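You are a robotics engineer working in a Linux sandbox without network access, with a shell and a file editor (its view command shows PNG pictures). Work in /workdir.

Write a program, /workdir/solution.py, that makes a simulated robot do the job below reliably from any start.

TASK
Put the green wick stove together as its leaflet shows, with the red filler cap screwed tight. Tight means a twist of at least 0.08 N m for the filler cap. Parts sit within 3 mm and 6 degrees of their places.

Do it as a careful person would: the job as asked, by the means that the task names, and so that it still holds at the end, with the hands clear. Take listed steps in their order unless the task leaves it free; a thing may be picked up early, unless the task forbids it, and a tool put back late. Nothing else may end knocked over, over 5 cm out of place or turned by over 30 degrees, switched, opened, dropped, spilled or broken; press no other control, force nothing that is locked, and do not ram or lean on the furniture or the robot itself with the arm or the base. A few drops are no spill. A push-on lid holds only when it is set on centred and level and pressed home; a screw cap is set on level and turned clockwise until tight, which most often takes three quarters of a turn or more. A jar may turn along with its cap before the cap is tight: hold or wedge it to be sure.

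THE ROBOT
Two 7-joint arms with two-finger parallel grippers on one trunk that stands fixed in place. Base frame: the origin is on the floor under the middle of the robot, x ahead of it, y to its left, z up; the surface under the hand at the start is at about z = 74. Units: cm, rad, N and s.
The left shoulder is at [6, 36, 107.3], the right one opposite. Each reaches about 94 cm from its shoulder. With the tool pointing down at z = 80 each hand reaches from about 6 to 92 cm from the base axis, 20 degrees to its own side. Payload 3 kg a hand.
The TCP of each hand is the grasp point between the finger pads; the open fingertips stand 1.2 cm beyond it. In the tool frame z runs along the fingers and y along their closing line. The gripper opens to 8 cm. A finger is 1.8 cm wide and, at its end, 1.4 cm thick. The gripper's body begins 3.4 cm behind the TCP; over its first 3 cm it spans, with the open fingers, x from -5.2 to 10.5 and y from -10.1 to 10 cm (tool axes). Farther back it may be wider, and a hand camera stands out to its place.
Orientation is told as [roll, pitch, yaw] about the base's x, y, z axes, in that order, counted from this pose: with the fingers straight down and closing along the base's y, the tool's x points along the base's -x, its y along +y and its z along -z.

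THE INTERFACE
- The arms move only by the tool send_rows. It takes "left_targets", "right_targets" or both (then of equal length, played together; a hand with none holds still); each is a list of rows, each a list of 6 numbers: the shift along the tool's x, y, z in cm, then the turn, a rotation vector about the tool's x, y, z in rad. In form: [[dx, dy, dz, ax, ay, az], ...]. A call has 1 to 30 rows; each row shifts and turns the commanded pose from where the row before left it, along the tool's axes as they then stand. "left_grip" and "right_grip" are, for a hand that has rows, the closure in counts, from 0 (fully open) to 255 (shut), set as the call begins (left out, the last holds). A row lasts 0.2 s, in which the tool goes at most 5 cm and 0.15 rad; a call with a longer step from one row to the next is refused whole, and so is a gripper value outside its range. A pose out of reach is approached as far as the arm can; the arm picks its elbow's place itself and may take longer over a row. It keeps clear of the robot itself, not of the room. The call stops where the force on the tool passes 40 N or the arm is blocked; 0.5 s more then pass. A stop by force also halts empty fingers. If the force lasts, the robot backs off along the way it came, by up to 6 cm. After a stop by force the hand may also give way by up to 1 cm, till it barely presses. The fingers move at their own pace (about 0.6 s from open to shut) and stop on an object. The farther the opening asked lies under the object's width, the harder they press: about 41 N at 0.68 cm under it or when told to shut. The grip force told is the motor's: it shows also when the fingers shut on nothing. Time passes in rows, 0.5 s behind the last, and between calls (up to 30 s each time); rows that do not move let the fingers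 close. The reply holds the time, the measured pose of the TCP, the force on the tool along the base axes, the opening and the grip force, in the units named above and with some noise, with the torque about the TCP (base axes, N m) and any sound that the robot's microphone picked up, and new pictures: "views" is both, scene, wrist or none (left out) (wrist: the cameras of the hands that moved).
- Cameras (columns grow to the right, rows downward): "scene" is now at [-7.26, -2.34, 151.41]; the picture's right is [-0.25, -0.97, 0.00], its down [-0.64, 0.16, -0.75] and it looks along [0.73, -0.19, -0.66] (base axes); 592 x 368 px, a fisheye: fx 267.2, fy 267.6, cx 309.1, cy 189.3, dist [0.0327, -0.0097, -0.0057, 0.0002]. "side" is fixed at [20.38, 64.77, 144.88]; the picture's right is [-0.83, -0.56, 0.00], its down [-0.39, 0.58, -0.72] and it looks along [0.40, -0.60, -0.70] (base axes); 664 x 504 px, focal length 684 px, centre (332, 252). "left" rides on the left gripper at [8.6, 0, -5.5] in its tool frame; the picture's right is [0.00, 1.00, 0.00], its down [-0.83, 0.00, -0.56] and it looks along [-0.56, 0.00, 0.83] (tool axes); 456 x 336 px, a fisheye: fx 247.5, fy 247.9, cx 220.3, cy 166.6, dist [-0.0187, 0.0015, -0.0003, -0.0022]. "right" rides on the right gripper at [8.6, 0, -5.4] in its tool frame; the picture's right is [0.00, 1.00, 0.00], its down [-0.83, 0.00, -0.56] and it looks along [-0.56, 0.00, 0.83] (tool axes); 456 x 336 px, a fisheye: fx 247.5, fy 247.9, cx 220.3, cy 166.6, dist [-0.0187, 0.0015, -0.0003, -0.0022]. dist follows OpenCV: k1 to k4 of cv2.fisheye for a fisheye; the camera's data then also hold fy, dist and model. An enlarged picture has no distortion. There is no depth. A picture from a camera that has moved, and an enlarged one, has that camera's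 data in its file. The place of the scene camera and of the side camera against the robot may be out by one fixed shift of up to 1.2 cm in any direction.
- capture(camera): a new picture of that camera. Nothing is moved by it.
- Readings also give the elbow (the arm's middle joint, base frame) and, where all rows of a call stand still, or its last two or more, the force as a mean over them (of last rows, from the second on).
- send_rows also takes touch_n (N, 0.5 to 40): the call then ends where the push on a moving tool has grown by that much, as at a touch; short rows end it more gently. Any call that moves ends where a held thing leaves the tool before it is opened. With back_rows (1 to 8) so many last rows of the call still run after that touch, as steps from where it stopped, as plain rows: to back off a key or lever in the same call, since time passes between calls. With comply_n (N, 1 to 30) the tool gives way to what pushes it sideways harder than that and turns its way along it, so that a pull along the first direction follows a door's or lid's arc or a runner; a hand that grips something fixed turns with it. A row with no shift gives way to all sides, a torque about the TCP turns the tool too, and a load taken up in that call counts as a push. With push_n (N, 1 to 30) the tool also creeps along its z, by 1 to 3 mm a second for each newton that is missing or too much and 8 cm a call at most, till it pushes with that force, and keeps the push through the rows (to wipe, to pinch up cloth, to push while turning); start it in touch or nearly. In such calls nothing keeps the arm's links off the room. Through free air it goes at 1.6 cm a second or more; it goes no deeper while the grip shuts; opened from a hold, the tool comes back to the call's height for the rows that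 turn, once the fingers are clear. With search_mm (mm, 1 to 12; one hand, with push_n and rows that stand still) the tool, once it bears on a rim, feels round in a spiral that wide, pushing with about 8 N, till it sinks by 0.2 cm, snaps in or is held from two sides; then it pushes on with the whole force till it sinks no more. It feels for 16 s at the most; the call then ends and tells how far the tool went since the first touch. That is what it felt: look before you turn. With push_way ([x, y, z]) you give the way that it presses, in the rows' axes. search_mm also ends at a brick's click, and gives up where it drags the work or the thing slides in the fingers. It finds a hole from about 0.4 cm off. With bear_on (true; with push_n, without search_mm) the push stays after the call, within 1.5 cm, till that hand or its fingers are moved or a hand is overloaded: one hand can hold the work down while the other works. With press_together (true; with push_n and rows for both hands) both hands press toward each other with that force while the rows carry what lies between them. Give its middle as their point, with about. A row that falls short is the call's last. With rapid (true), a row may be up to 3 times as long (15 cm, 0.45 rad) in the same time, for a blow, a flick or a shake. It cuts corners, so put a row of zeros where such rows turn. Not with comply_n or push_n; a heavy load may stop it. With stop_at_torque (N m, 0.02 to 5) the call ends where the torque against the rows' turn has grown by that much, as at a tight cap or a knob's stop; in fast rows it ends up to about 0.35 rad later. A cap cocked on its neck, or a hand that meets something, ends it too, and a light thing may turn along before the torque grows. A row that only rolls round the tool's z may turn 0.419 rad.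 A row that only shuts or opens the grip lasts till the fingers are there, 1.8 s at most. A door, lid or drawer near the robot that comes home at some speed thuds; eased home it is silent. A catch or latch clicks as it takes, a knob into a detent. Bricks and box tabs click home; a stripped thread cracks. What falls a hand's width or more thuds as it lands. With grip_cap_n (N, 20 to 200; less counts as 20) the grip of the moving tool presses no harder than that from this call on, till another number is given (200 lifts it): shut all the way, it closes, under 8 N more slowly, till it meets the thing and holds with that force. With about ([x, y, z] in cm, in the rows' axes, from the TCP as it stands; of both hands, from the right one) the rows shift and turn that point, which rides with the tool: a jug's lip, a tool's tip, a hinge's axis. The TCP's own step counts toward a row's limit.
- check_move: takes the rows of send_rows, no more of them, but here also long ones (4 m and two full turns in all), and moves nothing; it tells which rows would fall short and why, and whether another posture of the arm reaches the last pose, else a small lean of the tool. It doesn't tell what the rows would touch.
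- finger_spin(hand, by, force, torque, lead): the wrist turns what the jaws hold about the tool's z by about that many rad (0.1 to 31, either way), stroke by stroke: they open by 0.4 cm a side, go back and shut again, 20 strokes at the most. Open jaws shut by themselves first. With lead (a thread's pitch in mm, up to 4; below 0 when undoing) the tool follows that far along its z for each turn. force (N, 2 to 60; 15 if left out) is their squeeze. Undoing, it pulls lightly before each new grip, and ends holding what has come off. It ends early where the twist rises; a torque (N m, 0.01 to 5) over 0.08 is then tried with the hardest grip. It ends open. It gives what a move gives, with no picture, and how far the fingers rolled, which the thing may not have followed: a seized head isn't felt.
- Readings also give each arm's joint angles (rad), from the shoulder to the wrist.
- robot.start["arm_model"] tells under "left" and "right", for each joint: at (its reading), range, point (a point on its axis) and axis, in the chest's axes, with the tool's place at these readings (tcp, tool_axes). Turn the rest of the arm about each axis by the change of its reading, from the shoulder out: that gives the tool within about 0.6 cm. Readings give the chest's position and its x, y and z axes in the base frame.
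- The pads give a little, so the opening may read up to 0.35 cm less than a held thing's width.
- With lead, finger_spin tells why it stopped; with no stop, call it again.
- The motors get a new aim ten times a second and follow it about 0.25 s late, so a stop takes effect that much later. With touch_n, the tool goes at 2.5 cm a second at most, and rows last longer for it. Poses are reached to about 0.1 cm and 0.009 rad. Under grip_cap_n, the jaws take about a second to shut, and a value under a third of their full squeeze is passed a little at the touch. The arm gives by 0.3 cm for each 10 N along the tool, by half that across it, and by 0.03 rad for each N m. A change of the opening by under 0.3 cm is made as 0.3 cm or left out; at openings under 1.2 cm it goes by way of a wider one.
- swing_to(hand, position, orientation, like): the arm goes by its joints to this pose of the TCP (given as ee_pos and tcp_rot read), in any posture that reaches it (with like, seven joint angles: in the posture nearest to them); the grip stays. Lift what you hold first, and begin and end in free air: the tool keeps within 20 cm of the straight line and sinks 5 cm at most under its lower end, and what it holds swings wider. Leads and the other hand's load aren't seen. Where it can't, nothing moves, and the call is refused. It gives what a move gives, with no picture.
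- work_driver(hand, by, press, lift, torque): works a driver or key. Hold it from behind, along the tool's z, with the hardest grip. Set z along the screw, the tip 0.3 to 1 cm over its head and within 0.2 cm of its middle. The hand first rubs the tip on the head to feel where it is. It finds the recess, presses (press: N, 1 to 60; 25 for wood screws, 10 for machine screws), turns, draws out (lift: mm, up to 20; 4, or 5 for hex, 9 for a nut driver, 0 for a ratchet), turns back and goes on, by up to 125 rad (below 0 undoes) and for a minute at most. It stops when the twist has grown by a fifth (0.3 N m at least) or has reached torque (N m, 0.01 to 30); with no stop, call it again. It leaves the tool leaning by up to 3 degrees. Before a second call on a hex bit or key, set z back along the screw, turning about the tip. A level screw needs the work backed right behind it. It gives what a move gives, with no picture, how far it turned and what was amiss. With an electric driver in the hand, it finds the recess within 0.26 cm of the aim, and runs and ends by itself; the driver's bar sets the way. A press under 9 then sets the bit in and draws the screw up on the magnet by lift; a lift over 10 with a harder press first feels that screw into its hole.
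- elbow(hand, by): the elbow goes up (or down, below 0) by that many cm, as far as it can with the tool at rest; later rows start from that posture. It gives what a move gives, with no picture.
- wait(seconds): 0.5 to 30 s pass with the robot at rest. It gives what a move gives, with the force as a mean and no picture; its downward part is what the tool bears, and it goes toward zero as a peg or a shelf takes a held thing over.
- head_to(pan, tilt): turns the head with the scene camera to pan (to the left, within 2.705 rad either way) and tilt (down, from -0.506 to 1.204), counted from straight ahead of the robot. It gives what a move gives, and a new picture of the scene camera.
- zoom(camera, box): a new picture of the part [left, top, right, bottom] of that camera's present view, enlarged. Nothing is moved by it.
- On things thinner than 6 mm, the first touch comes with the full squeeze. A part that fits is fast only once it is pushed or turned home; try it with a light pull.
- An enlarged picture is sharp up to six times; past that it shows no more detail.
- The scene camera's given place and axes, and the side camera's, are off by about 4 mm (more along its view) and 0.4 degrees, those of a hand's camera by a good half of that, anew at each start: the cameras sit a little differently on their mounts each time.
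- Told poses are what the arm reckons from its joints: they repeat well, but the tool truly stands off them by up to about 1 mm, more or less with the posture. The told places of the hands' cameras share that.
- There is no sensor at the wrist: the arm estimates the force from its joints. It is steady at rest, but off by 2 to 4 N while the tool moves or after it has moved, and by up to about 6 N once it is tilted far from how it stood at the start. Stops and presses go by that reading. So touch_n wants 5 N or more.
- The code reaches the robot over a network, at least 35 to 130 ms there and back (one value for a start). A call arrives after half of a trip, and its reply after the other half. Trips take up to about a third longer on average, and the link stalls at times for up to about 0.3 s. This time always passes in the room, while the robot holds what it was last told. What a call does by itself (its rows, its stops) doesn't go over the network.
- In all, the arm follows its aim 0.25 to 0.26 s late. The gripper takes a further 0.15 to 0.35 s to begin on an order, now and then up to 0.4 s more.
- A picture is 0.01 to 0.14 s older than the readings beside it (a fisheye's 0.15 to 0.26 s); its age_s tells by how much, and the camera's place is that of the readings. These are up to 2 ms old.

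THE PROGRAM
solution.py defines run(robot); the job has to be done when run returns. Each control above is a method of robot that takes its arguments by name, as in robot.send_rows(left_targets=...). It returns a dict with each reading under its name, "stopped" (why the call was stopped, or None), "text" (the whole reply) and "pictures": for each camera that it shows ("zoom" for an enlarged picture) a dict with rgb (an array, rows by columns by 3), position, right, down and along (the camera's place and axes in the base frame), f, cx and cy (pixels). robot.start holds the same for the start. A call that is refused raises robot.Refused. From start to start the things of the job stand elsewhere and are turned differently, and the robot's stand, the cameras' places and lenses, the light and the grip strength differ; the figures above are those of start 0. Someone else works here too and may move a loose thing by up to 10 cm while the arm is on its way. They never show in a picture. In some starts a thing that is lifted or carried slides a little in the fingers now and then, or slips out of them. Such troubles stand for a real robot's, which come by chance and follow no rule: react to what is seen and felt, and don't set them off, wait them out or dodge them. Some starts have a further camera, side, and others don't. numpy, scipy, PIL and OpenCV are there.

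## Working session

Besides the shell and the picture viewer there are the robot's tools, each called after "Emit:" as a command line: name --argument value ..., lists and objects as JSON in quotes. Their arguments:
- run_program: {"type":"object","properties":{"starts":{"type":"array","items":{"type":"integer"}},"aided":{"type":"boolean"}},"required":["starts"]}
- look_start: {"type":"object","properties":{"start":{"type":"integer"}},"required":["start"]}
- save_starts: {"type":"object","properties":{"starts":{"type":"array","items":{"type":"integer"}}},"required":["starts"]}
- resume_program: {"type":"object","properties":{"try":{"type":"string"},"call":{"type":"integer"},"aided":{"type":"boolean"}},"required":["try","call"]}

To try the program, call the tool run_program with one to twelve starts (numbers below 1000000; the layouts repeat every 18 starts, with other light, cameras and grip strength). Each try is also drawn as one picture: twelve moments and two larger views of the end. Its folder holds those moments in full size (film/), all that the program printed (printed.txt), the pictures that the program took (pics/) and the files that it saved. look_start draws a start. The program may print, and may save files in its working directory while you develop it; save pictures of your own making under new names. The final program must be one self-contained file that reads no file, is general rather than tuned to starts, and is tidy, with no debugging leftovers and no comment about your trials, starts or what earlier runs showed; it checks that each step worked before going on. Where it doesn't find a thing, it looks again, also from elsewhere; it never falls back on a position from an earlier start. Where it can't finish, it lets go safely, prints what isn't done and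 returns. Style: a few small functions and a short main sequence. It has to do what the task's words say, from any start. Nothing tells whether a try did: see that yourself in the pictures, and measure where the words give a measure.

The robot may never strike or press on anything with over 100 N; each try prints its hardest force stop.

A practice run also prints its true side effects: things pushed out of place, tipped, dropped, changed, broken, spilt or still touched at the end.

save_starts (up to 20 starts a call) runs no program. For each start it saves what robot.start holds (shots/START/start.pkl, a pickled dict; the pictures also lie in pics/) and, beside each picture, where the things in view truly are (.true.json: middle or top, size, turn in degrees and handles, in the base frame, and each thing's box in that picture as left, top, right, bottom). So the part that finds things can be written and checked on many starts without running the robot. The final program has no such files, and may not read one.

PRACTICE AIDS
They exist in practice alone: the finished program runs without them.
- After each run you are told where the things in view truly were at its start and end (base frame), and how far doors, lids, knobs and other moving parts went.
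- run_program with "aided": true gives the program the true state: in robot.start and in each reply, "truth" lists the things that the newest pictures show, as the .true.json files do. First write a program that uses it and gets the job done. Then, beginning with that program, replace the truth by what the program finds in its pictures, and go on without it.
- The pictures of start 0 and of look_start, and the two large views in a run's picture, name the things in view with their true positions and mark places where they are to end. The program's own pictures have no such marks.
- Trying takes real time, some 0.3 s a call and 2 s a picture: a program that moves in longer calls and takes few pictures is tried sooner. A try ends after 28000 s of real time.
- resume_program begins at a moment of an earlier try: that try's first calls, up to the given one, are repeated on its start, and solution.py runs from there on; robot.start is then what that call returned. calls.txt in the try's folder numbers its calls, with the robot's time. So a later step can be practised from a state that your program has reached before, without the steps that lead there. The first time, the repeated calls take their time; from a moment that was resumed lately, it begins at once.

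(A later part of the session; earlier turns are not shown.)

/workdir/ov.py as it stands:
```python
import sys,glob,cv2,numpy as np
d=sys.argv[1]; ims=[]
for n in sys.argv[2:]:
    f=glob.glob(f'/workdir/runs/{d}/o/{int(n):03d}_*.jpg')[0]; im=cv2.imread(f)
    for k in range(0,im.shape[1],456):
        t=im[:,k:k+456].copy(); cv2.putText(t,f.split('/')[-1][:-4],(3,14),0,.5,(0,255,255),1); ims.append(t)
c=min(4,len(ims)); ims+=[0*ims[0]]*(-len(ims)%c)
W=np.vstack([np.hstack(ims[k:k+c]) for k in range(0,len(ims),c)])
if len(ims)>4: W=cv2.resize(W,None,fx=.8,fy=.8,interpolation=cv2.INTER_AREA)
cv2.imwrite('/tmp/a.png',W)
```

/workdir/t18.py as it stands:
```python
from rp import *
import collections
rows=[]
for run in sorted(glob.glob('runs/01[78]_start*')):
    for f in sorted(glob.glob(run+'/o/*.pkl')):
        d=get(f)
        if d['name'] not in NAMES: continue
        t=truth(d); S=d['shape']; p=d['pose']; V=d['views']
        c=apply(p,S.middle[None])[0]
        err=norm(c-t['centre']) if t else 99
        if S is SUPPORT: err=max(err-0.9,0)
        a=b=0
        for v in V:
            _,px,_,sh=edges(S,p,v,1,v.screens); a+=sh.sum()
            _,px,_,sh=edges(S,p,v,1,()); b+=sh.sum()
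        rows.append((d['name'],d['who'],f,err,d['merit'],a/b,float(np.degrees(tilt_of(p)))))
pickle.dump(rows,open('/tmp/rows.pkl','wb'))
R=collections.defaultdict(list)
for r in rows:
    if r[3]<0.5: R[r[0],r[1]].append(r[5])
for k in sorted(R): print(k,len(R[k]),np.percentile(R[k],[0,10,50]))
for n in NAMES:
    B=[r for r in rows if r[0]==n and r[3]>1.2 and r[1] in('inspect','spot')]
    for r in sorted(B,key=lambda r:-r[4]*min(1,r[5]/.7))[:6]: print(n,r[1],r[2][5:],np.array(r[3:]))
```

```bash
cd /workdir; for s in 2 12; do echo == $s; grep -A60 "test drop" runs/019_start$s/log.txt | grep -v "track_base\|foot in tool\|recover" | cut -c1-175 | awk '!seen[$0]++' | head -95; done
```

```text
== 2
[335 540s]    test drop
[335 540s] TROUBLE the right hand did not get there: the held thing left the tool (test)
[346 553s]   #70 inspect stove leg 0.80 [ 43.06 -20.36  85.35] tilt 0.2 err [-0.04  0.04  0.05] true tilt 0
[354 565s]   #71 inspect stove leg 0.84 [ 43.06 -20.37  85.35] tilt 0.1 err [-0.04  0.03  0.05] true tilt 0
[354 565s] is_seated first leg False [ -9.14 -26.5    2.87]
[355 565s] plan first leg right final grip [-0.  -0.  12.4] 0.0 pick [ 43.06 -20.37  90.15] lean 0 heading 68 wound 0.0 place [60.56  5.9  92.3 ] lean 0 heading 164 wound 1.4
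[360 574s]   #72 confirm stove leg 0.75 [ 43.04 -20.37  85.38] tilt 0.3 err [-0.06  0.03  0.08] true tilt 0
[364 580s]   #73 confirm stove leg 0.79 [ 43.04 -20.37  85.32] tilt 0.4 err [-0.06  0.03  0.02] true tilt 0
[368 584s]   #74 examine stove leg 0.82 [ 42.94 -20.44  89.84] tilt 0.3 err [-0.06  0.06  0.04] true tilt 0
[373 592s]   #75 examine stove leg 0.86 [60.44  5.95 92.71] tilt 0.4 err [-0.06  0.05  0.11] true tilt 0
[378 600s]    stop send_rows stopped in row 18 (right hand): TOUCH [[0.9, -1.2, 1.7]]
[380 601s]   #77 examine stove leg 0.87 [60.62  5.97 87.55] tilt 0.4 err [-0.08 -0.03  0.05] true tilt 0
[383 607s] let_go
[393 616s]   #79 inspect stove leg 0.80 [60.6   5.96 87.53] tilt 0.2 err [-0.1   0.06  0.03] true tilt 0
[393 616s] is_seated first leg True [ 8.07 -0.02  5.04]
[401 629s]   #80 inspect stove leg 0.82 [ 44.44 -25.78  82.52] tilt 0.1 err [-0.06  0.02  0.02] true tilt 0
[401 629s] is_seated second leg False [ -7.71 -31.95   0.04]
[402 629s] plan second leg right final grip [ 0.   0.  12.4] 0.0 pick [ 44.43 -25.79  87.32] lean 0 heading 54 wound -0.1 place [48.64 13.04 92.32] lean 0 heading -46 wound -2
[407 637s]   #81 confirm stove leg 0.77 [ 44.45 -25.82  82.54] tilt 0.2 err [-0.05 -0.02  0.04] true tilt 0
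[411 643s]   #82 confirm stove leg 0.81 [ 44.45 -25.78  82.55] tilt 0.3 err [-0.05  0.02  0.05] true tilt 0
[415 647s]   #83 examine stove leg 0.80 [ 44.36 -25.66  86.98] tilt 0.5 err [-0.04  0.04 -0.02] true tilt 0
[420 656s]   #84 examine stove leg 0.85 [48.48 12.96 92.82] tilt 0.3 err [-0.02  0.06  0.02] true tilt 0
[425 664s]    stop send_rows stopped in row 18 (right hand): TOUCH [[0.1, -1.3, 1.7]]
[427 665s]   #86 examine stove leg 0.84 [48.59 13.04 87.58] tilt 0.1 err [-0.11  0.14  0.08] true tilt 0
[430 671s] let_go
[443 691s]   #88 inspect stove leg 0.86 [48.48 12.94 87.53] tilt 1.9 err [-0.02  0.04  0.03] true tilt 2
[443 691s] is_seated second leg True [-3.97  6.94  5.01]
[454 707s]   #89 inspect stove leg 0.82 [ 44.43 -31.58  82.51] tilt 0.1 err [-0.07  0.02  0.01] true tilt 0
[454 707s] is_seated third leg False [ -7.96 -37.62   0.04]
[455 707s] plan third leg right final grip [ 0.  -0.  12.4] 0.0 pick [ 44.42 -31.58  87.31] lean 0 heading 59 wound 0.1 place [48.62 -0.95 92.3 ] lean 0 heading 60 wound -0.4
[460 714s]   #90 confirm stove leg 0.76 [ 44.42 -31.61  82.55] tilt 0.1 err [-0.08 -0.01  0.05] true tilt 0
[464 720s]   #91 confirm stove leg 0.89 [ 44.43 -31.56  82.54] tilt 0.2 err [-0.07  0.04  0.04] true tilt 0
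[468 724s]   #92 examine stove leg 0.86 [ 44.31 -31.59  87.07] tilt 0.3 err [-0.09  0.01  0.07] true tilt 0
[470 727s]    test drop
[470 727s] TROUBLE the right hand did not get there: the held thing left the tool (test)
[472 730s]    sound ['heard: thud, thud']
[481 739s]   #93 inspect stove leg 0.05 [ 44.7  -31.17  82.72] tilt 5.1 err [-16.   -37.07  -4.78] true tilt 0
[481 739s]   #94 inspect stove leg 0.22 [ 40.58 -29.87  83.84] tilt 9.8 err [-20.12 -35.77  -3.66] true tilt 0
[481 739s]   #95 inspect stove leg 0.09 [ 46.   -28.31  76.17] tilt 111.3 err [-14.7  -34.21 -11.33] true tilt 0
[485 744s]   #96 spot stove leg 0.32 [ 39.57 -27.83  74.73] tilt 90.6 err [-21.13 -33.73 -12.77] true tilt 0
[489 747s]   #97 spot stove leg 0.48 [ 29.02 -21.43  74.66] tilt 91.9 err [-19.48 -34.33 -12.84] true tilt 2
[496 756s]   #98 inspect stove leg 0.32 [ 28.87 -21.65  74.04] tilt 90.4 err [-19.63 -34.55 -13.46] true tilt 2
[496 756s]   #99 inspect stove leg 0.39 [ 28.82 -17.9   73.81] tilt 88.0 err [-19.68 -30.8  -13.69] true tilt 2
[496 756s]   #100 inspect stove leg 0.33 [ 28.86 -22.52  74.  ] tilt 90.2 err [-19.64 -35.42 -13.5 ] true tilt 2
[506 766s]   #101 spot stove leaflet 0.61 [78.92 16.93 87.25] tilt 0.0
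[506 766s]   #102 spot stove leg -0.01 [ 45.13 -31.97  82.55] tilt 0.4 err [-15.57 -37.87  -4.95] true tilt 0
[506 766s]   #103 spot pan support 0.78 [52.74 39.35 76.19] tilt 0.2 err [-0.06 -0.05  0.09] true tilt 0
[506 766s] survey
[510 773s]   #104 spot stove leg 0.49 [ 28.24 -51.02  74.65] tilt 94.7 err [-32.46 -56.92 -12.85] true tilt 0
[514 777s]   #105 spot stove leg 0.33 [ 78.63 -52.16  74.34] tilt 85.4 err [ 17.93 -58.06 -13.16] true tilt 0
[518 781s]   #106 spot stove leg 0.44 [ 28.54 -24.1   74.63] tilt 94.4 err [-19.96 -37.   -12.87] true tilt 2
[522 787s]   #107 spot stove leg 0.51 [77.96  2.39 74.21] tilt 81.9 err [ 17.26  -3.51 -13.29] true tilt 0
[531 799s]   #108 inspect stove leg 0.10 [78.19  1.87 74.22] tilt 83.0 err [ 17.49  -4.03 -13.28] true tilt 0
[531 799s]   #109 inspect stove leg 0.39 [79.55  0.93 71.08] tilt 59.5 err [ 18.85  -4.97 -16.42] true tilt 0
[531 799s]   #110 inspect stove leg 0.56 [80.47  0.28 75.76] tilt 59.4 err [ 19.77  -5.62 -11.74] true tilt 0
[541 812s]   #111 inspect stove leg 0.30 [81.08 -1.37 75.38] tilt 53.6 err [ 20.38  -7.27 -12.12] true tilt 0
[541 812s]   #112 inspect stove leg 0.33 [79.84 -1.88 78.3 ] tilt 45.4 err [19.14 -7.78 -9.2 ] true tilt 0
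[541 812s]   #113 inspect stove leg 0.40 [77.21 -1.98 74.82] tilt 102.0 err [ 16.51  -7.88 -12.68] true tilt 0
[548 823s]   #114 spot stove leg 0.56 [29.11 31.54 74.56] tilt 90.2 err [-19.39  18.64 -12.94] true tilt 2
[555 832s]   #115 inspect stove leg 0.30 [29.02 31.7  74.38] tilt 87.4 err [-19.48  18.8  -13.12] true tilt 2
[555 832s]   #116 inspect stove leg 0.30 [28.91 30.52 73.95] tilt 132.1 err [-19.59  17.62 -13.55] true tilt 2
[555 832s]   #117 inspect stove leg 0.34 [29.   33.11 74.02] tilt 102.2 err [-19.5   20.21 -13.48] true tilt 2
[559 839s]   #118 spot stove leg 0.61 [71.48 29.6  74.25] tilt 87.7 err [ 10.78  23.7  -13.25] true tilt 0
[568 848s]   #119 inspect stove leg 0.35 [71.23 29.97 74.3 ] tilt 88.3 err [ 10.53  24.07 -13.2 ] true tilt 0
[568 848s]   #120 inspect stove leg 0.46 [70.86 30.47 74.61] tilt 101.5 err [ 10.16  24.57 -12.89] true tilt 0
[568 848s]   #121 inspect stove leg 0.46 [70.81 30.46 74.45] tilt 96.5 err [ 10.11  24.56 -13.05] true tilt 0
[576 859s]   #122 inspect stove leg 0.42 [70.89 30.5  74.59] tilt 100.5 err [ 10.19  24.6  -12.91] true tilt 0
[576 859s]   #123 inspect stove leg 0.52 [70.94 30.6  74.33] tilt 90.1 err [ 10.24  24.7  -13.17] true tilt 0
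[576 859s]   #124 inspect stove leg 0.48 [71.15 30.66 74.11] tilt 91.8 err [ 10.45  24.76 -13.39] true tilt 0
[576 859s] is_seated third leg False [17.99 32.34 -0.59]
[576 859s] TROUBLE there is no way to take the third leg
[588 879s]   #125 inspect stove leg 0.49 [70.96 30.66 74.3 ] tilt 89.9 err [ 10.26  24.76 -13.2 ] true tilt 0
[588 879s]   #126 inspect stove leg 0.55 [72.02 30.03 73.67] tilt 101.9 err [ 11.32  24.13 -13.83] true tilt 0
[588 879s]   #127 inspect stove leg 0.44 [70.87 30.53 74.51] tilt 96.1 err [ 10.17  24.63 -12.99] true tilt 0
[595 890s]   #128 inspect stove leg 0.55 [71.4  30.72 73.82] tilt 94.6 err [ 10.7   24.82 -13.68] true tilt 0
[595 890s]   #129 inspect stove leg 0.53 [71.24 30.68 74.23] tilt 94.7 err [ 10.54  24.78 -13.27] true tilt 0
[595 890s]   #130 inspect stove leg 0.52 [70.95 30.58 74.78] tilt 90.0 err [ 10.25  24.68 -12.72] true tilt 0
[595 890s] is_seated third leg False [17.86 32.4  -0.5 ]
[595 890s] TROUBLE there is no way to take the third leg
[606 908s]   #131 inspect stove leg 0.53 [71.29 30.7  73.58] tilt 96.2 err [ 10.59  24.8  -13.92] true tilt 0
[606 908s]   #132 inspect stove leg 0.52 [70.83 30.58 74.67] tilt 89.4 err [ 10.13  24.68 -12.83] true tilt 0
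[606 908s]   #133 inspect stove leg 0.41 [70.74 29.69 75.49] tilt 88.5 err [ 10.04  23.79 -12.01] true tilt 0
[606 908s] is_seated third leg False [17.96 32.38 -0.54]
[606 908s] TROUBLE there is no way to take the third leg
[617 925s]   #134 inspect stove leg 0.72 [71.24 30.59 74.05] tilt 89.6 err [ 10.54  24.69 -13.45] true tilt 0
[617 925s]   #135 inspect stove leg 0.71 [71.24 30.59 74.06] tilt 89.5 err [ 10.54  24.69 -13.44] true tilt 0
[617 925s]   #136 inspect stove leg 0.57 [70.94 30.6  74.31] tilt 89.7 err [ 10.24  24.7  -13.19] true tilt 0
[617 925s] is_seated third leg False [18.32 32.33 -0.94]
[617 925s] TROUBLE there is no way to take the third leg
== 12
[328 504s]    test drop
[328 504s] TROUBLE the right hand did not get there: the held thing left the tool (test)
[339 517s]   #72 inspect stove leg 0.18 [ 47.97 -31.07  81.95] tilt 10.3 err [ 1.17  5.03 -0.55] true tilt 0
[339 517s]   #73 inspect stove leg 0.47 [ 49.97 -31.4   81.16] tilt 24.9 err [ 3.17  4.7  -1.34] true tilt 0
[339 517s]   #74 inspect stove leg 0.48 [ 50.42 -29.9   74.65] tilt 87.3 err [-4.68  0.8  -2.25] true tilt 103
[348 530s]   #75 inspect stove leg 0.34 [ 50.43 -29.92  74.71] tilt 86.8 err [-4.67  0.78 -2.19] true tilt 103
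[348 530s]   #76 inspect stove leg 0.55 [ 54.41 -30.28  75.78] tilt 92.8 err [-0.69  0.42 -1.12] true tilt 103
[348 530s]   #77 inspect stove leg 0.47 [ 53.53 -29.94  75.32] tilt 97.6 err [-1.57  0.76 -1.58] true tilt 103
[348 530s] is_seated first leg False [ -8.16 -25.01   1.28]
[349 530s] plan first leg right final grip [ 1.07  0.   13.07] 45.0 pick [ 59.89 -30.96  76.58] lean 48 heading -7 wound -1.0 place [64.26 -5.78 92.96] lean 45 heading 118 wou
[355 541s]   #78 confirm stove leg 0.33 [ 54.29 -30.28  75.78] tilt 92.8 err [-0.81  0.42 -1.12] true tilt 103
[355 541s] TROUBLE the first leg is no longer where it was
[366 556s]   #79 inspect stove leg 0.49 [ 55.11 -30.5   75.76] tilt 92.9 err [ 0.01  0.2  -1.14] true tilt 103
[366 556s]   #80 inspect stove leg 0.54 [ 53.43 -30.39  75.99] tilt 128.5 err [-1.67  0.31 -0.91] true tilt 103
[366 556s]   #81 inspect stove leg 0.50 [ 53.87 -30.58  76.58] tilt 82.2 err [-1.23  0.12 -0.32] true tilt 103
[375 570s]   #82 inspect stove leg 0.53 [ 53.34 -30.54  75.91] tilt 130.5 err [-1.76  0.16 -0.99] true tilt 103
[375 570s]   #83 inspect stove leg 0.49 [ 54.71 -30.67  76.06] tilt 117.5 err [-0.39  0.03 -0.84] true tilt 103
[375 570s]   #84 inspect stove leg 0.61 [ 56.27 -30.25  75.2 ] tilt 78.1 err [ 1.17  0.45 -1.7 ] true tilt 103
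[375 570s] is_seated first leg False [ -6.17 -25.31  -1.23]
[376 570s] plan first leg right final grip [ 0.35 -0.   12.75] 45.0 pick [ 61.23 -30.61  76.6 ] lean 33 heading -4 wound -1.0 place [64.   -5.09 92.64] lean 45 heading 133 wou
[381 579s]   #85 confirm stove leg 0.26 [ 56.07 -30.34  75.11] tilt 78.4 err [ 0.97  0.36 -1.79] true tilt 103
[381 579s] TROUBLE the first leg is no longer where it was
[392 593s]   #86 inspect stove leg 0.37 [ 55.13 -30.68  74.78] tilt 82.6 err [ 0.03  0.02 -2.12] true tilt 103
[392 593s]   #87 inspect stove leg 0.52 [ 55.15 -30.8   75.69] tilt 96.1 err [ 0.05 -0.1  -1.21] true tilt 103
[392 593s]   #88 inspect stove leg 0.48 [ 55.08 -30.64  76.48] tilt 99.2 err [-0.02  0.06 -0.42] true tilt 103
[400 603s]   #89 inspect stove leg 0.52 [ 55.07 -30.83  75.98] tilt 97.4 err [-0.03 -0.13 -0.92] true tilt 103
[400 603s]   #90 inspect stove leg 0.58 [ 53.04 -30.72  76.8 ] tilt 120.8 err [-2.06 -0.02 -0.1 ] true tilt 103
[400 603s]   #91 inspect stove leg 0.60 [ 55.17 -30.74  76.84] tilt 102.8 err [ 0.07 -0.04 -0.06] true tilt 103
[400 603s] is_seated first leg False [ -7.24 -26.05   3.65]
[400 603s] TROUBLE there is no way to take the first leg
[410 620s]   #92 inspect stove leg 0.57 [ 55.11 -30.72  76.79] tilt 101.9 err [ 0.01 -0.02 -0.11] true tilt 103
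[410 620s]   #93 inspect stove leg 0.52 [ 55.09 -30.76  76.71] tilt 102.3 err [-0.01 -0.06 -0.19] true tilt 103
[410 620s]   #94 inspect stove leg 0.52 [ 55.32 -30.59  75.86] tilt 97.8 err [ 0.22  0.11 -1.04] true tilt 103
[410 620s] is_seated first leg False [ -7.33 -26.04   3.49]
[410 620s] TROUBLE there is no way to take the first leg
[421 637s]   #95 inspect stove leg 0.58 [ 55.1  -30.7   76.79] tilt 102.2 err [-0.   -0.   -0.11] true tilt 103
[421 637s]   #96 inspect stove leg 0.55 [ 55.19 -30.73  76.91] tilt 104.1 err [ 0.09 -0.03  0.01] true tilt 103
[421 637s]   #97 inspect stove leg 0.51 [ 53.87 -30.51  76.17] tilt 84.2 err [-1.23  0.19 -0.73] true tilt 103
[421 637s] is_seated first leg False [ -7.33 -26.02   3.53]
[421 637s] TROUBLE there is no way to take the first leg
[432 654s]   #98 inspect stove leg 0.58 [ 55.1  -30.72  76.79] tilt 102.3 err [-0.   -0.02 -0.11] true tilt 103
[432 654s]   #99 inspect stove leg 0.59 [ 52.99 -30.44  75.99] tilt 124.6 err [-2.11  0.26 -0.91] true tilt 103
[432 654s]   #100 inspect stove leg 0.48 [ 53.88 -30.51  76.53] tilt 82.1 err [-1.22  0.19 -0.37] true tilt 103
[440 664s]   #101 inspect stove leg 0.48 [ 52.92 -30.46  76.27] tilt 122.1 err [-2.18  0.24 -0.63] true tilt 103
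[440 664s]   #102 inspect stove leg 0.56 [ 54.35 -30.68  77.02] tilt 104.8 err [-0.75  0.02  0.12] true tilt 103
[440 664s]   #103 inspect stove leg 0.61 [ 53.9  -30.54  76.66] tilt 92.9 err [-1.2   0.16 -0.24] true tilt 103
[440 664s] is_seated first leg False [ -8.7  -26.03   2.17]
[441 664s] plan first leg right final grip [ 0.35  0.   12.75] 45.0 pick [ 59.06 -30.67  76.75] lean 48 heading -1 wound -0.9 place [64.   -5.09 92.64] lean 45 heading 133 wou
[446 674s]   #104 confirm stove leg 0.45 [ 53.83 -30.6   76.65] tilt 92.8 err [-1.27  0.1  -0.25] true tilt 103
[446 674s] TROUBLE the first leg is no longer where it was
[457 689s]   #105 inspect stove leg 0.46 [ 53.87 -30.45  76.67] tilt 94.1 err [-1.23  0.25 -0.23] true tilt 103
[457 689s]   #106 inspect stove leg 0.50 [ 54.88 -30.62  76.63] tilt 97.0 err [-0.22  0.08 -0.27] true tilt 103
[457 689s]   #107 inspect stove leg 0.52 [ 55.14 -30.68  76.67] tilt 101.9 err [ 0.04  0.02 -0.23] true tilt 103
[465 698s]   #108 inspect stove leg 0.59 [ 55.18 -30.77  76.8 ] tilt 103.3 err [ 0.08 -0.07 -0.1 ] true tilt 103
```

```bash
cd /workdir; python ov.py 019_start12 76 91 95 103; cp /tmp/a.png /tmp/b.png; python ov.py 019_start2 134; for s in 3 4; do echo == $s; grep -A12 "test drop" runs/019_start$s/log.txt | grep -v "track_base\|foot in tool\|recover" | cut -c1-195 | grep -v TROUBLE | head -24; done; grep -B5 -A12 "not in the fingers" runs/019_start4/log.txt | cut -c1-170
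```

```text
== 3
[356 569s]    test drop
[366 582s]   #77 inspect stove leg 0.84 [ 51.7  -26.55  82.52] tilt 0.2 err [-0.1   0.05  0.02] true tilt 0
[366 582s] is_seated first leg False [ -7.84 -26.1    0.05]
[367 582s] plan first leg right final grip [ 0.   0.  12.4] 0.0 pick [ 51.71 -26.54  87.32] lean 0 heading -63 wound -2.1 place [68.61 -1.18 92.31] lean 0 heading 163 wound 1.5
[372 593s]   #78 confirm stove leg 0.74 [ 51.7  -26.53  82.55] tilt 0.2 err [-0.1   0.07  0.05] true tilt 0
[376 600s]   #79 confirm stove leg 0.80 [ 51.68 -26.55  82.53] tilt 0.2 err [-0.12  0.05  0.03] true tilt 0
[380 604s]   #80 examine stove leg 0.67 [ 51.49 -26.24  87.07] tilt 3.2 err [-0.31  0.46  0.07] true tilt 0
[386 617s]   #81 examine stove leg 0.87 [67.94 -0.94 92.76] tilt 3.7 err [-0.06  0.06  0.06] true tilt 3
--
[482 754s]    test drop
[493 768s]   #99 inspect stove leg 0.22 [ 49.8  -37.41  82.41] tilt 3.2 err [-1.9  -6.71  4.11] true tilt 90
[493 768s]   #100 inspect stove leg 0.57 [ 50.9  -33.33  80.68] tilt 31.9 err [-0.8  -2.63  2.38] true tilt 90
[493 768s]   #101 inspect stove leg 0.05 [ 50.02 -35.64  73.91] tilt 110.3 err [-1.68 -4.94 -4.39] true tilt 90
[501 780s]   #102 inspect stove leg 0.27 [ 50.91 -33.19  80.69] tilt 30.6 err [-0.79 -2.49  2.39] true tilt 90
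[501 780s]   #103 inspect stove leg 0.59 [ 51.73 -30.88  78.15] tilt 84.7 err [ 0.03 -0.18 -0.15] true tilt 90
[501 780s]   #104 inspect stove leg 0.62 [ 51.62 -31.04  77.95] tilt 88.7 err [-0.08 -0.34 -0.35] true tilt 90
[501 780s] is_seated third leg False [ -7.52 -38.23   2.94]
[502 780s] plan third leg right spot grip [1.5 0.  7. ] 90.0 pick [ 51.6  -31.68  79.43] lean 1 heading 88 wound 0.7 place [ 62.8  -34.45  76.99] lean 0 heading 60 wound 0.2
[507 791s]   #105 confirm stove leg 0.64 [ 51.66 -31.02  78.19] tilt 86.9 err [-0.04 -0.32 -0.11] true tilt 90
[511 796s]   #106 confirm stove leg 0.73 [ 51.65 -30.86  78.03] tilt 86.3 err [-0.05 -0.16 -0.27] true tilt 90
== 4
[354 550s]    test drop
[365 562s]   #76 inspect stove leg 0.80 [ 34.71 -30.2   85.42] tilt 0.1 err [ 0.01 -0.1   0.12] true tilt 0
[372 574s]   #77 inspect stove leg 0.82 [ 34.7  -30.2   85.38] tilt 0.0 err [-0.   -0.1   0.08] true tilt 0
[372 574s] is_seated first leg False [ -7.43 -25.     2.9 ]
[373 574s] plan first leg right final grip [ 0.   0.  12.4] 12.0 pick [ 34.7  -30.2   90.18] lean 12 heading 135 wound 1.4 place [49.55 -4.85 92.28] lean 12 heading 166 wound 1.5
[378 580s]   #78 confirm stove leg 0.73 [ 34.73 -30.21  85.41] tilt 0.1 err [ 0.03 -0.11  0.11] true tilt 0
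[382 586s]   #79 confirm stove leg 0.83 [ 34.71 -30.19  85.37] tilt 0.5 err [ 0.01 -0.09  0.07] true tilt 0
[386 591s]   #80 examine stove leg 0.84 [ 34.69 -30.17  89.84] tilt 0.6 err [-0.01 -0.07  0.04] true tilt 0
[391 598s]   #81 examine stove leg 0.85 [49.46 -4.95 92.8 ] tilt 0.0 err [-0.04 -0.05  0.1 ] true tilt 0
--
[513 777s]    test drop
[523 788s]   #102 inspect stove leg 0.81 [ 36.02 -43.68  85.42] tilt 0.1 err [ 0.02 -0.08  0.12] true tilt 0
[531 796s]   #103 inspect stove leg 0.79 [ 36.04 -43.66  85.36] tilt 0.1 err [ 0.04 -0.06  0.06] true tilt 0
[531 796s] is_seated third leg False [ -6.65 -38.55   2.89]
[532 796s] plan third leg right final grip [ 0.   0.  12.4] 0.0 pick [ 36.03 -43.67  90.16] lean 0 heading 34 wound 0.1 place [ 37.8  -11.97  92.29] lean 0 heading 62 wound -0.4
[537 805s]   #104 confirm stove leg 0.78 [ 36.02 -43.68  85.37] tilt 0.3 err [ 0.02 -0.08  0.07] true tilt 0
[541 811s]   #105 confirm stove leg 0.79 [ 36.06 -43.69  85.35] tilt 0.3 err [ 0.06 -0.09  0.05] true tilt 0
[545 816s]   #106 examine stove leg 0.85 [ 36.14 -43.73  89.88] tilt 0.2 err [ 0.14 -0.13  0.08] true tilt 0
[550 825s]   #107 examine stove leg 0.81 [ 37.71 -11.94  92.81] tilt 0.1 err [ 0.11 -0.04  0.01] true tilt 0
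[424 654s]   #86 inspect stove leg 0.87 [ 34.46 -37.03  82.54] tilt 0.2 err [ 0.06 -0.03  0.04] true tilt 0
[424 654s] is_seated second leg False [ -8.16 -31.82   0.07]
[425 654s] plan second leg right final grip [ 0.   0.  12.4] 12.0 pick [ 34.47 -37.04  87.34] lean 12 heading 54 wound 0.2 place [37.38  1.84 92.31] lean 12 heading 77 wo
[430 661s]   #87 confirm stove leg 0.80 [ 34.47 -37.07  82.56] tilt 0.2 err [ 0.07 -0.07  0.06] true tilt 0
[434 667s]   #88 confirm stove leg 0.81 [ 34.49 -37.06  82.55] tilt 0.1 err [ 0.09 -0.06  0.05] true tilt 0
[436 670s] TROUBLE the second leg is not in the fingers as it should be
[439 674s] recover
[445 682s]   #89 inspect stove leg 0.84 [ 34.5  -37.15  82.58] tilt 0.1 err [-0.   -0.15  0.08] true tilt 0
[445 682s] is_seated second leg False [ -8.11 -31.95   0.11]
[446 682s] plan second leg right final grip [ 0.  -0.  12.4] 12.0 pick [ 34.5  -37.16  87.38] lean 12 heading 45 wound 0.0 place [37.38  1.84 92.31] lean 12 heading 77 wo
[450 689s]   #90 confirm stove leg 0.77 [ 34.5  -37.14  82.53] tilt 0.2 err [-0.   -0.14  0.03] true tilt 0
[454 695s]   #91 confirm stove leg 0.80 [ 34.53 -37.16  82.58] tilt 0.1 err [ 0.03 -0.16  0.08] true tilt 0
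[458 700s]   #92 examine stove leg 0.81 [ 34.6  -37.21  87.05] tilt 0.3 err [ 0.1  -0.11  0.05] true tilt 0
[458 700s] examine foot in tool [-2.62 -0.02 12.16] axis [ 0.21 -0.01 -0.98] opening 1.2
[463 708s]   #93 examine stove leg 0.77 [37.42  1.9  92.76] tilt 0.5 err [ 0.02 -0.1   0.06] true tilt 0
[463 708s] examine foot in tool [-2.63 -0.03 12.15] axis [ 0.21 -0.   -0.98] opening 1.2
[465 710s]   #94 track_base stove base 0.80 [41.54 -5.04 79.29] tilt 0.1 err [ 0.04 -0.14 -0.01] true tilt 0
[468 716s]    stop send_rows stopped in row 18 (right hand): TOUCH [[0.4, 2.9, 0.8]]
```

View /tmp/b.png

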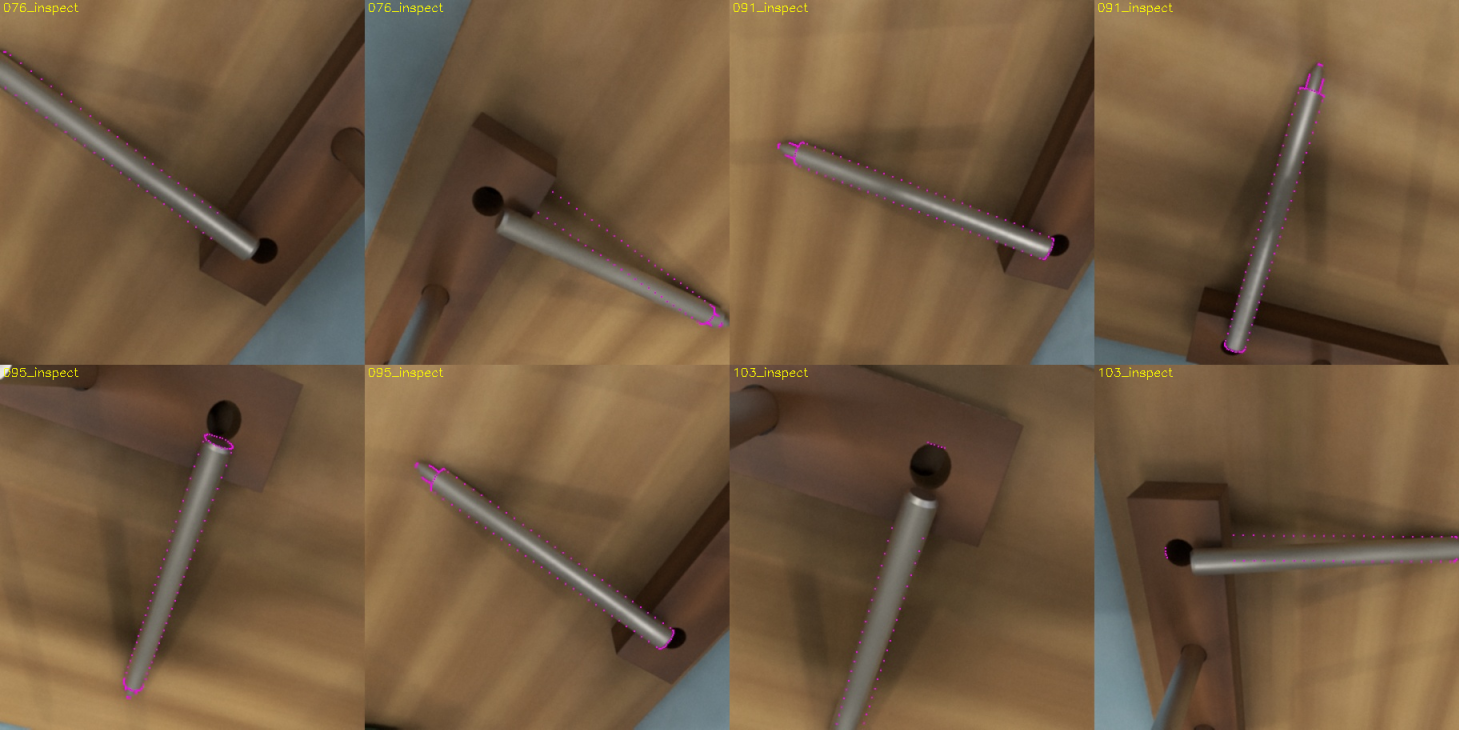

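View /tmp/a.png

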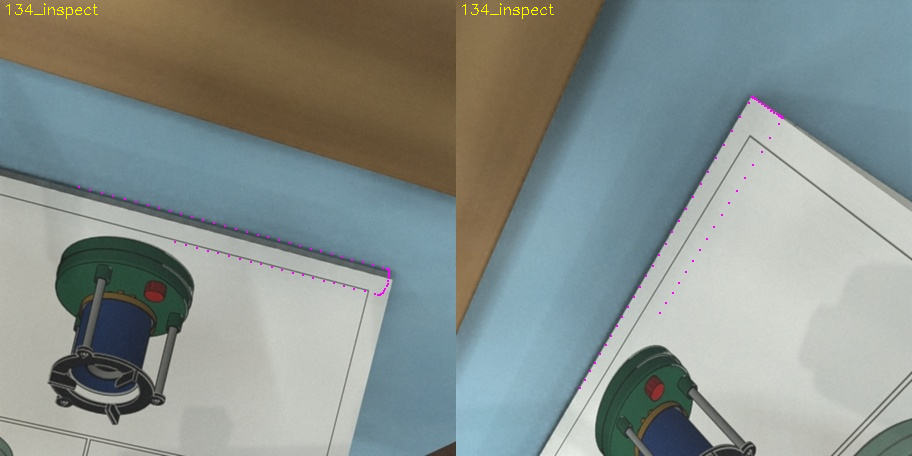

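```bash
cd /workdir; cat sim.py t16.py; sed -i 's/a+=sh.sum()/a+=(sh\&v.covers(px)).sum()/; s/01\[78\]_start/01[89]_start/' t18.py; python t18.py | head -28
```

```text
# offline planner check on the true layouts (no robot, can_pass always true)
from rp import *
import json
class FakeLink:
    def __init__(s,start): s.readings=dict(start); s.robot=s; s.start=start
    Refused=KeyError
def mkbench(s):
    start=pickle.load(open(f'shots/{s}/start.pkl','rb'))
    class R: pass
    r=R(); r.start=start; b=Bench(r); T={}
    for f in glob.glob(f'shots/{s}/pics/*.true.json'):
        for t in json.load(open(f))['things']: T[t['name']]=t
    for f in glob.glob(f'runs/01*_start{s}/o/0[0-6]*.pkl'):
        for v in pickle.load(open(f,'rb'))['views']:
            for t in v['truth'] or []: T.setdefault(t['name'],t)
    t=T['stove base']; base=frame([*t['centre'][:2],74.9],UP*np.radians(t['yaw']+90))
    b.poses['base']=b.poses['board']=base
    b.poses['leaflet']=frame(place_of(base)+(33,12,-.9))
    for k,l in enumerate(LEGS): b.poses[l]=base@frame(RACK_HOLES[k])
    for n in ORDER:
        if n in LEGS: continue
        if n not in T: print('  missing',n); continue
        t=T[n]; sh=shape_of(n); c=np.array(t['centre'])
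        if t['tilt']>60: R_=spin(np.radians(YAW.get((s,n),t['yaw']+90)))@pitch(np.pi/2)
        elif t['tilt']>3: R_=base@frame(-place_of(base))@pitch(np.radians(t['tilt'])); R_[:3,3]=0
        else: R_=spin(np.radians(t['yaw']+90))
        b.poses[n]=frame(c)@R_@frame(-sh.middle)
    return b
YAW={}
Arm.can_pass=lambda s,p:True
Bench.visit=lambda *a,**k:None
def simulate(b,names=ORDER):
    for n in names:
        if n not in b.poses: continue
        out=[]
        for k in range(5):
            t=time.time()
            try: arm,grip,goal,final=plan(b,n)
            except Trouble as e: out.append('NO WAY'); break
            l=lambda p:round(float(np.degrees(tilt_of(p@DOWN))))
            out.append(f"{arm.side[0]}{l(b.poses[n]@grip)}>{l(goal@grip)} g{place_of(grip)[2]:.1f}"+('' if final else f' to {place_of(goal)[:2].round()} t{np.degrees(tilt_of(goal)):.0f}')+(f' {time.time()-t:.0f}s' if time.time()-t>5 else ''))
            b.poses[n]=goal if tilt_of(goal)>.8 or final else frame((*place_of(goal)[:2],BOARD_TOP))
            if final: break
        b.mounted.append(n)
        yield n,out
if __name__=='__main__':
  for s in map(int,sys.argv[1:]):
    b=mkbench(s); print(s,place_of(b.poses['base'])[:2],' | '.join(f"{n.split()[0][:3]} "+', '.join(o) for n,o in simulate(b)),flush=True)
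# random lying parts: can the planner deal with them?
from sim import *
rng=np.random.default_rng(int(sys.argv[1]))
for trial in range(int(sys.argv[2])):
    s=int(rng.integers(18)); b=mkbench(s); n=['inner chimney','outer chimney','second leg','heat shield','first leg'][trial%5]
    for m in ORDER[:ORDER.index(n)]:
        b.poses[m]=free_seats(b,m)[0]; b.mounted.append(m)
    c=b.middle(n); old=b.poses.pop(n); sh=shape_of(n); cl=b.cloud(c,40); cl=cl[cl[:,2]>75.1]; tree=cKDTree(cl)
    G=b.guesses(n,c,(8,8),1.0); G=G[np.abs(G[:,2,2])<.1]
    for p in G[rng.permutation(len(G))]:
        w=apply(p,sh.cloud)
        if tree.query(w)[0].min()>.4 and np.ptp(b.ground(w[w[:,2]<w[:,2].min()+.2]))==0: break
    b.poses[n]=p
    print(s,n,place_of(b.poses['base'])[:2],b.middle(n),p[:2,2],[o for _,o in simulate(b,[n])][0],flush=True)
('BASE', 'find_base') 22 [1. 1. 1.]
('BASE', 'glimpse_base') 2 [1. 1. 1.]
('BASE', 'track_base') 188 [0.14 0.34 0.47]
('CAP', 'confirm') 24 [1. 1. 1.]
('CAP', 'examine') 34 [0.76 0.82 0.87]
('CAP', 'inspect') 27 [0.91 1.   1.  ]
('CAP', 'spot') 1 [0.71 0.71 0.71]
('INNER', 'confirm') 30 [0.84 1.   1.  ]
('INNER', 'examine') 40 [0.84 0.88 0.97]
('INNER', 'inspect') 35 [0.92 0.95 1.  ]
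('INNER', 'spot') 1 [1. 1. 1.]
('LEG', 'confirm') 71 [0.67 0.68 0.8 ]
('LEG', 'examine') 83 [0.57 0.64 0.8 ]
('LEG', 'inspect') 99 [0.33 0.79 0.83]
('OUTER', 'confirm') 26 [0.82 0.88 1.  ]
('OUTER', 'examine') 46 [0.81 0.84 0.94]
('OUTER', 'inspect') 34 [0.91 0.91 1.  ]
('RING', 'confirm') 20 [0.86 0.86 0.93]
('RING', 'examine') 30 [0.82 0.83 0.84]
('RING', 'inspect') 23 [1. 1. 1.]
('SHIELD', 'confirm') 20 [0.89 0.9  0.92]
('SHIELD', 'examine') 43 [0.74 0.76 0.83]
('SHIELD', 'inspect') 21 [0.9  0.92 1.  ]
('SHIELD', 'spot') 1 [1. 1. 1.]
('SUPPORT', 'confirm') 18 [0.61 0.73 0.9 ]
('SUPPORT', 'examine') 27 [0.55 0.57 0.85]
('SUPPORT', 'inspect') 36 [0.98 0.98 1.  ]
('SUPPORT', 'spot') 1 [1. 1. 1.]
```

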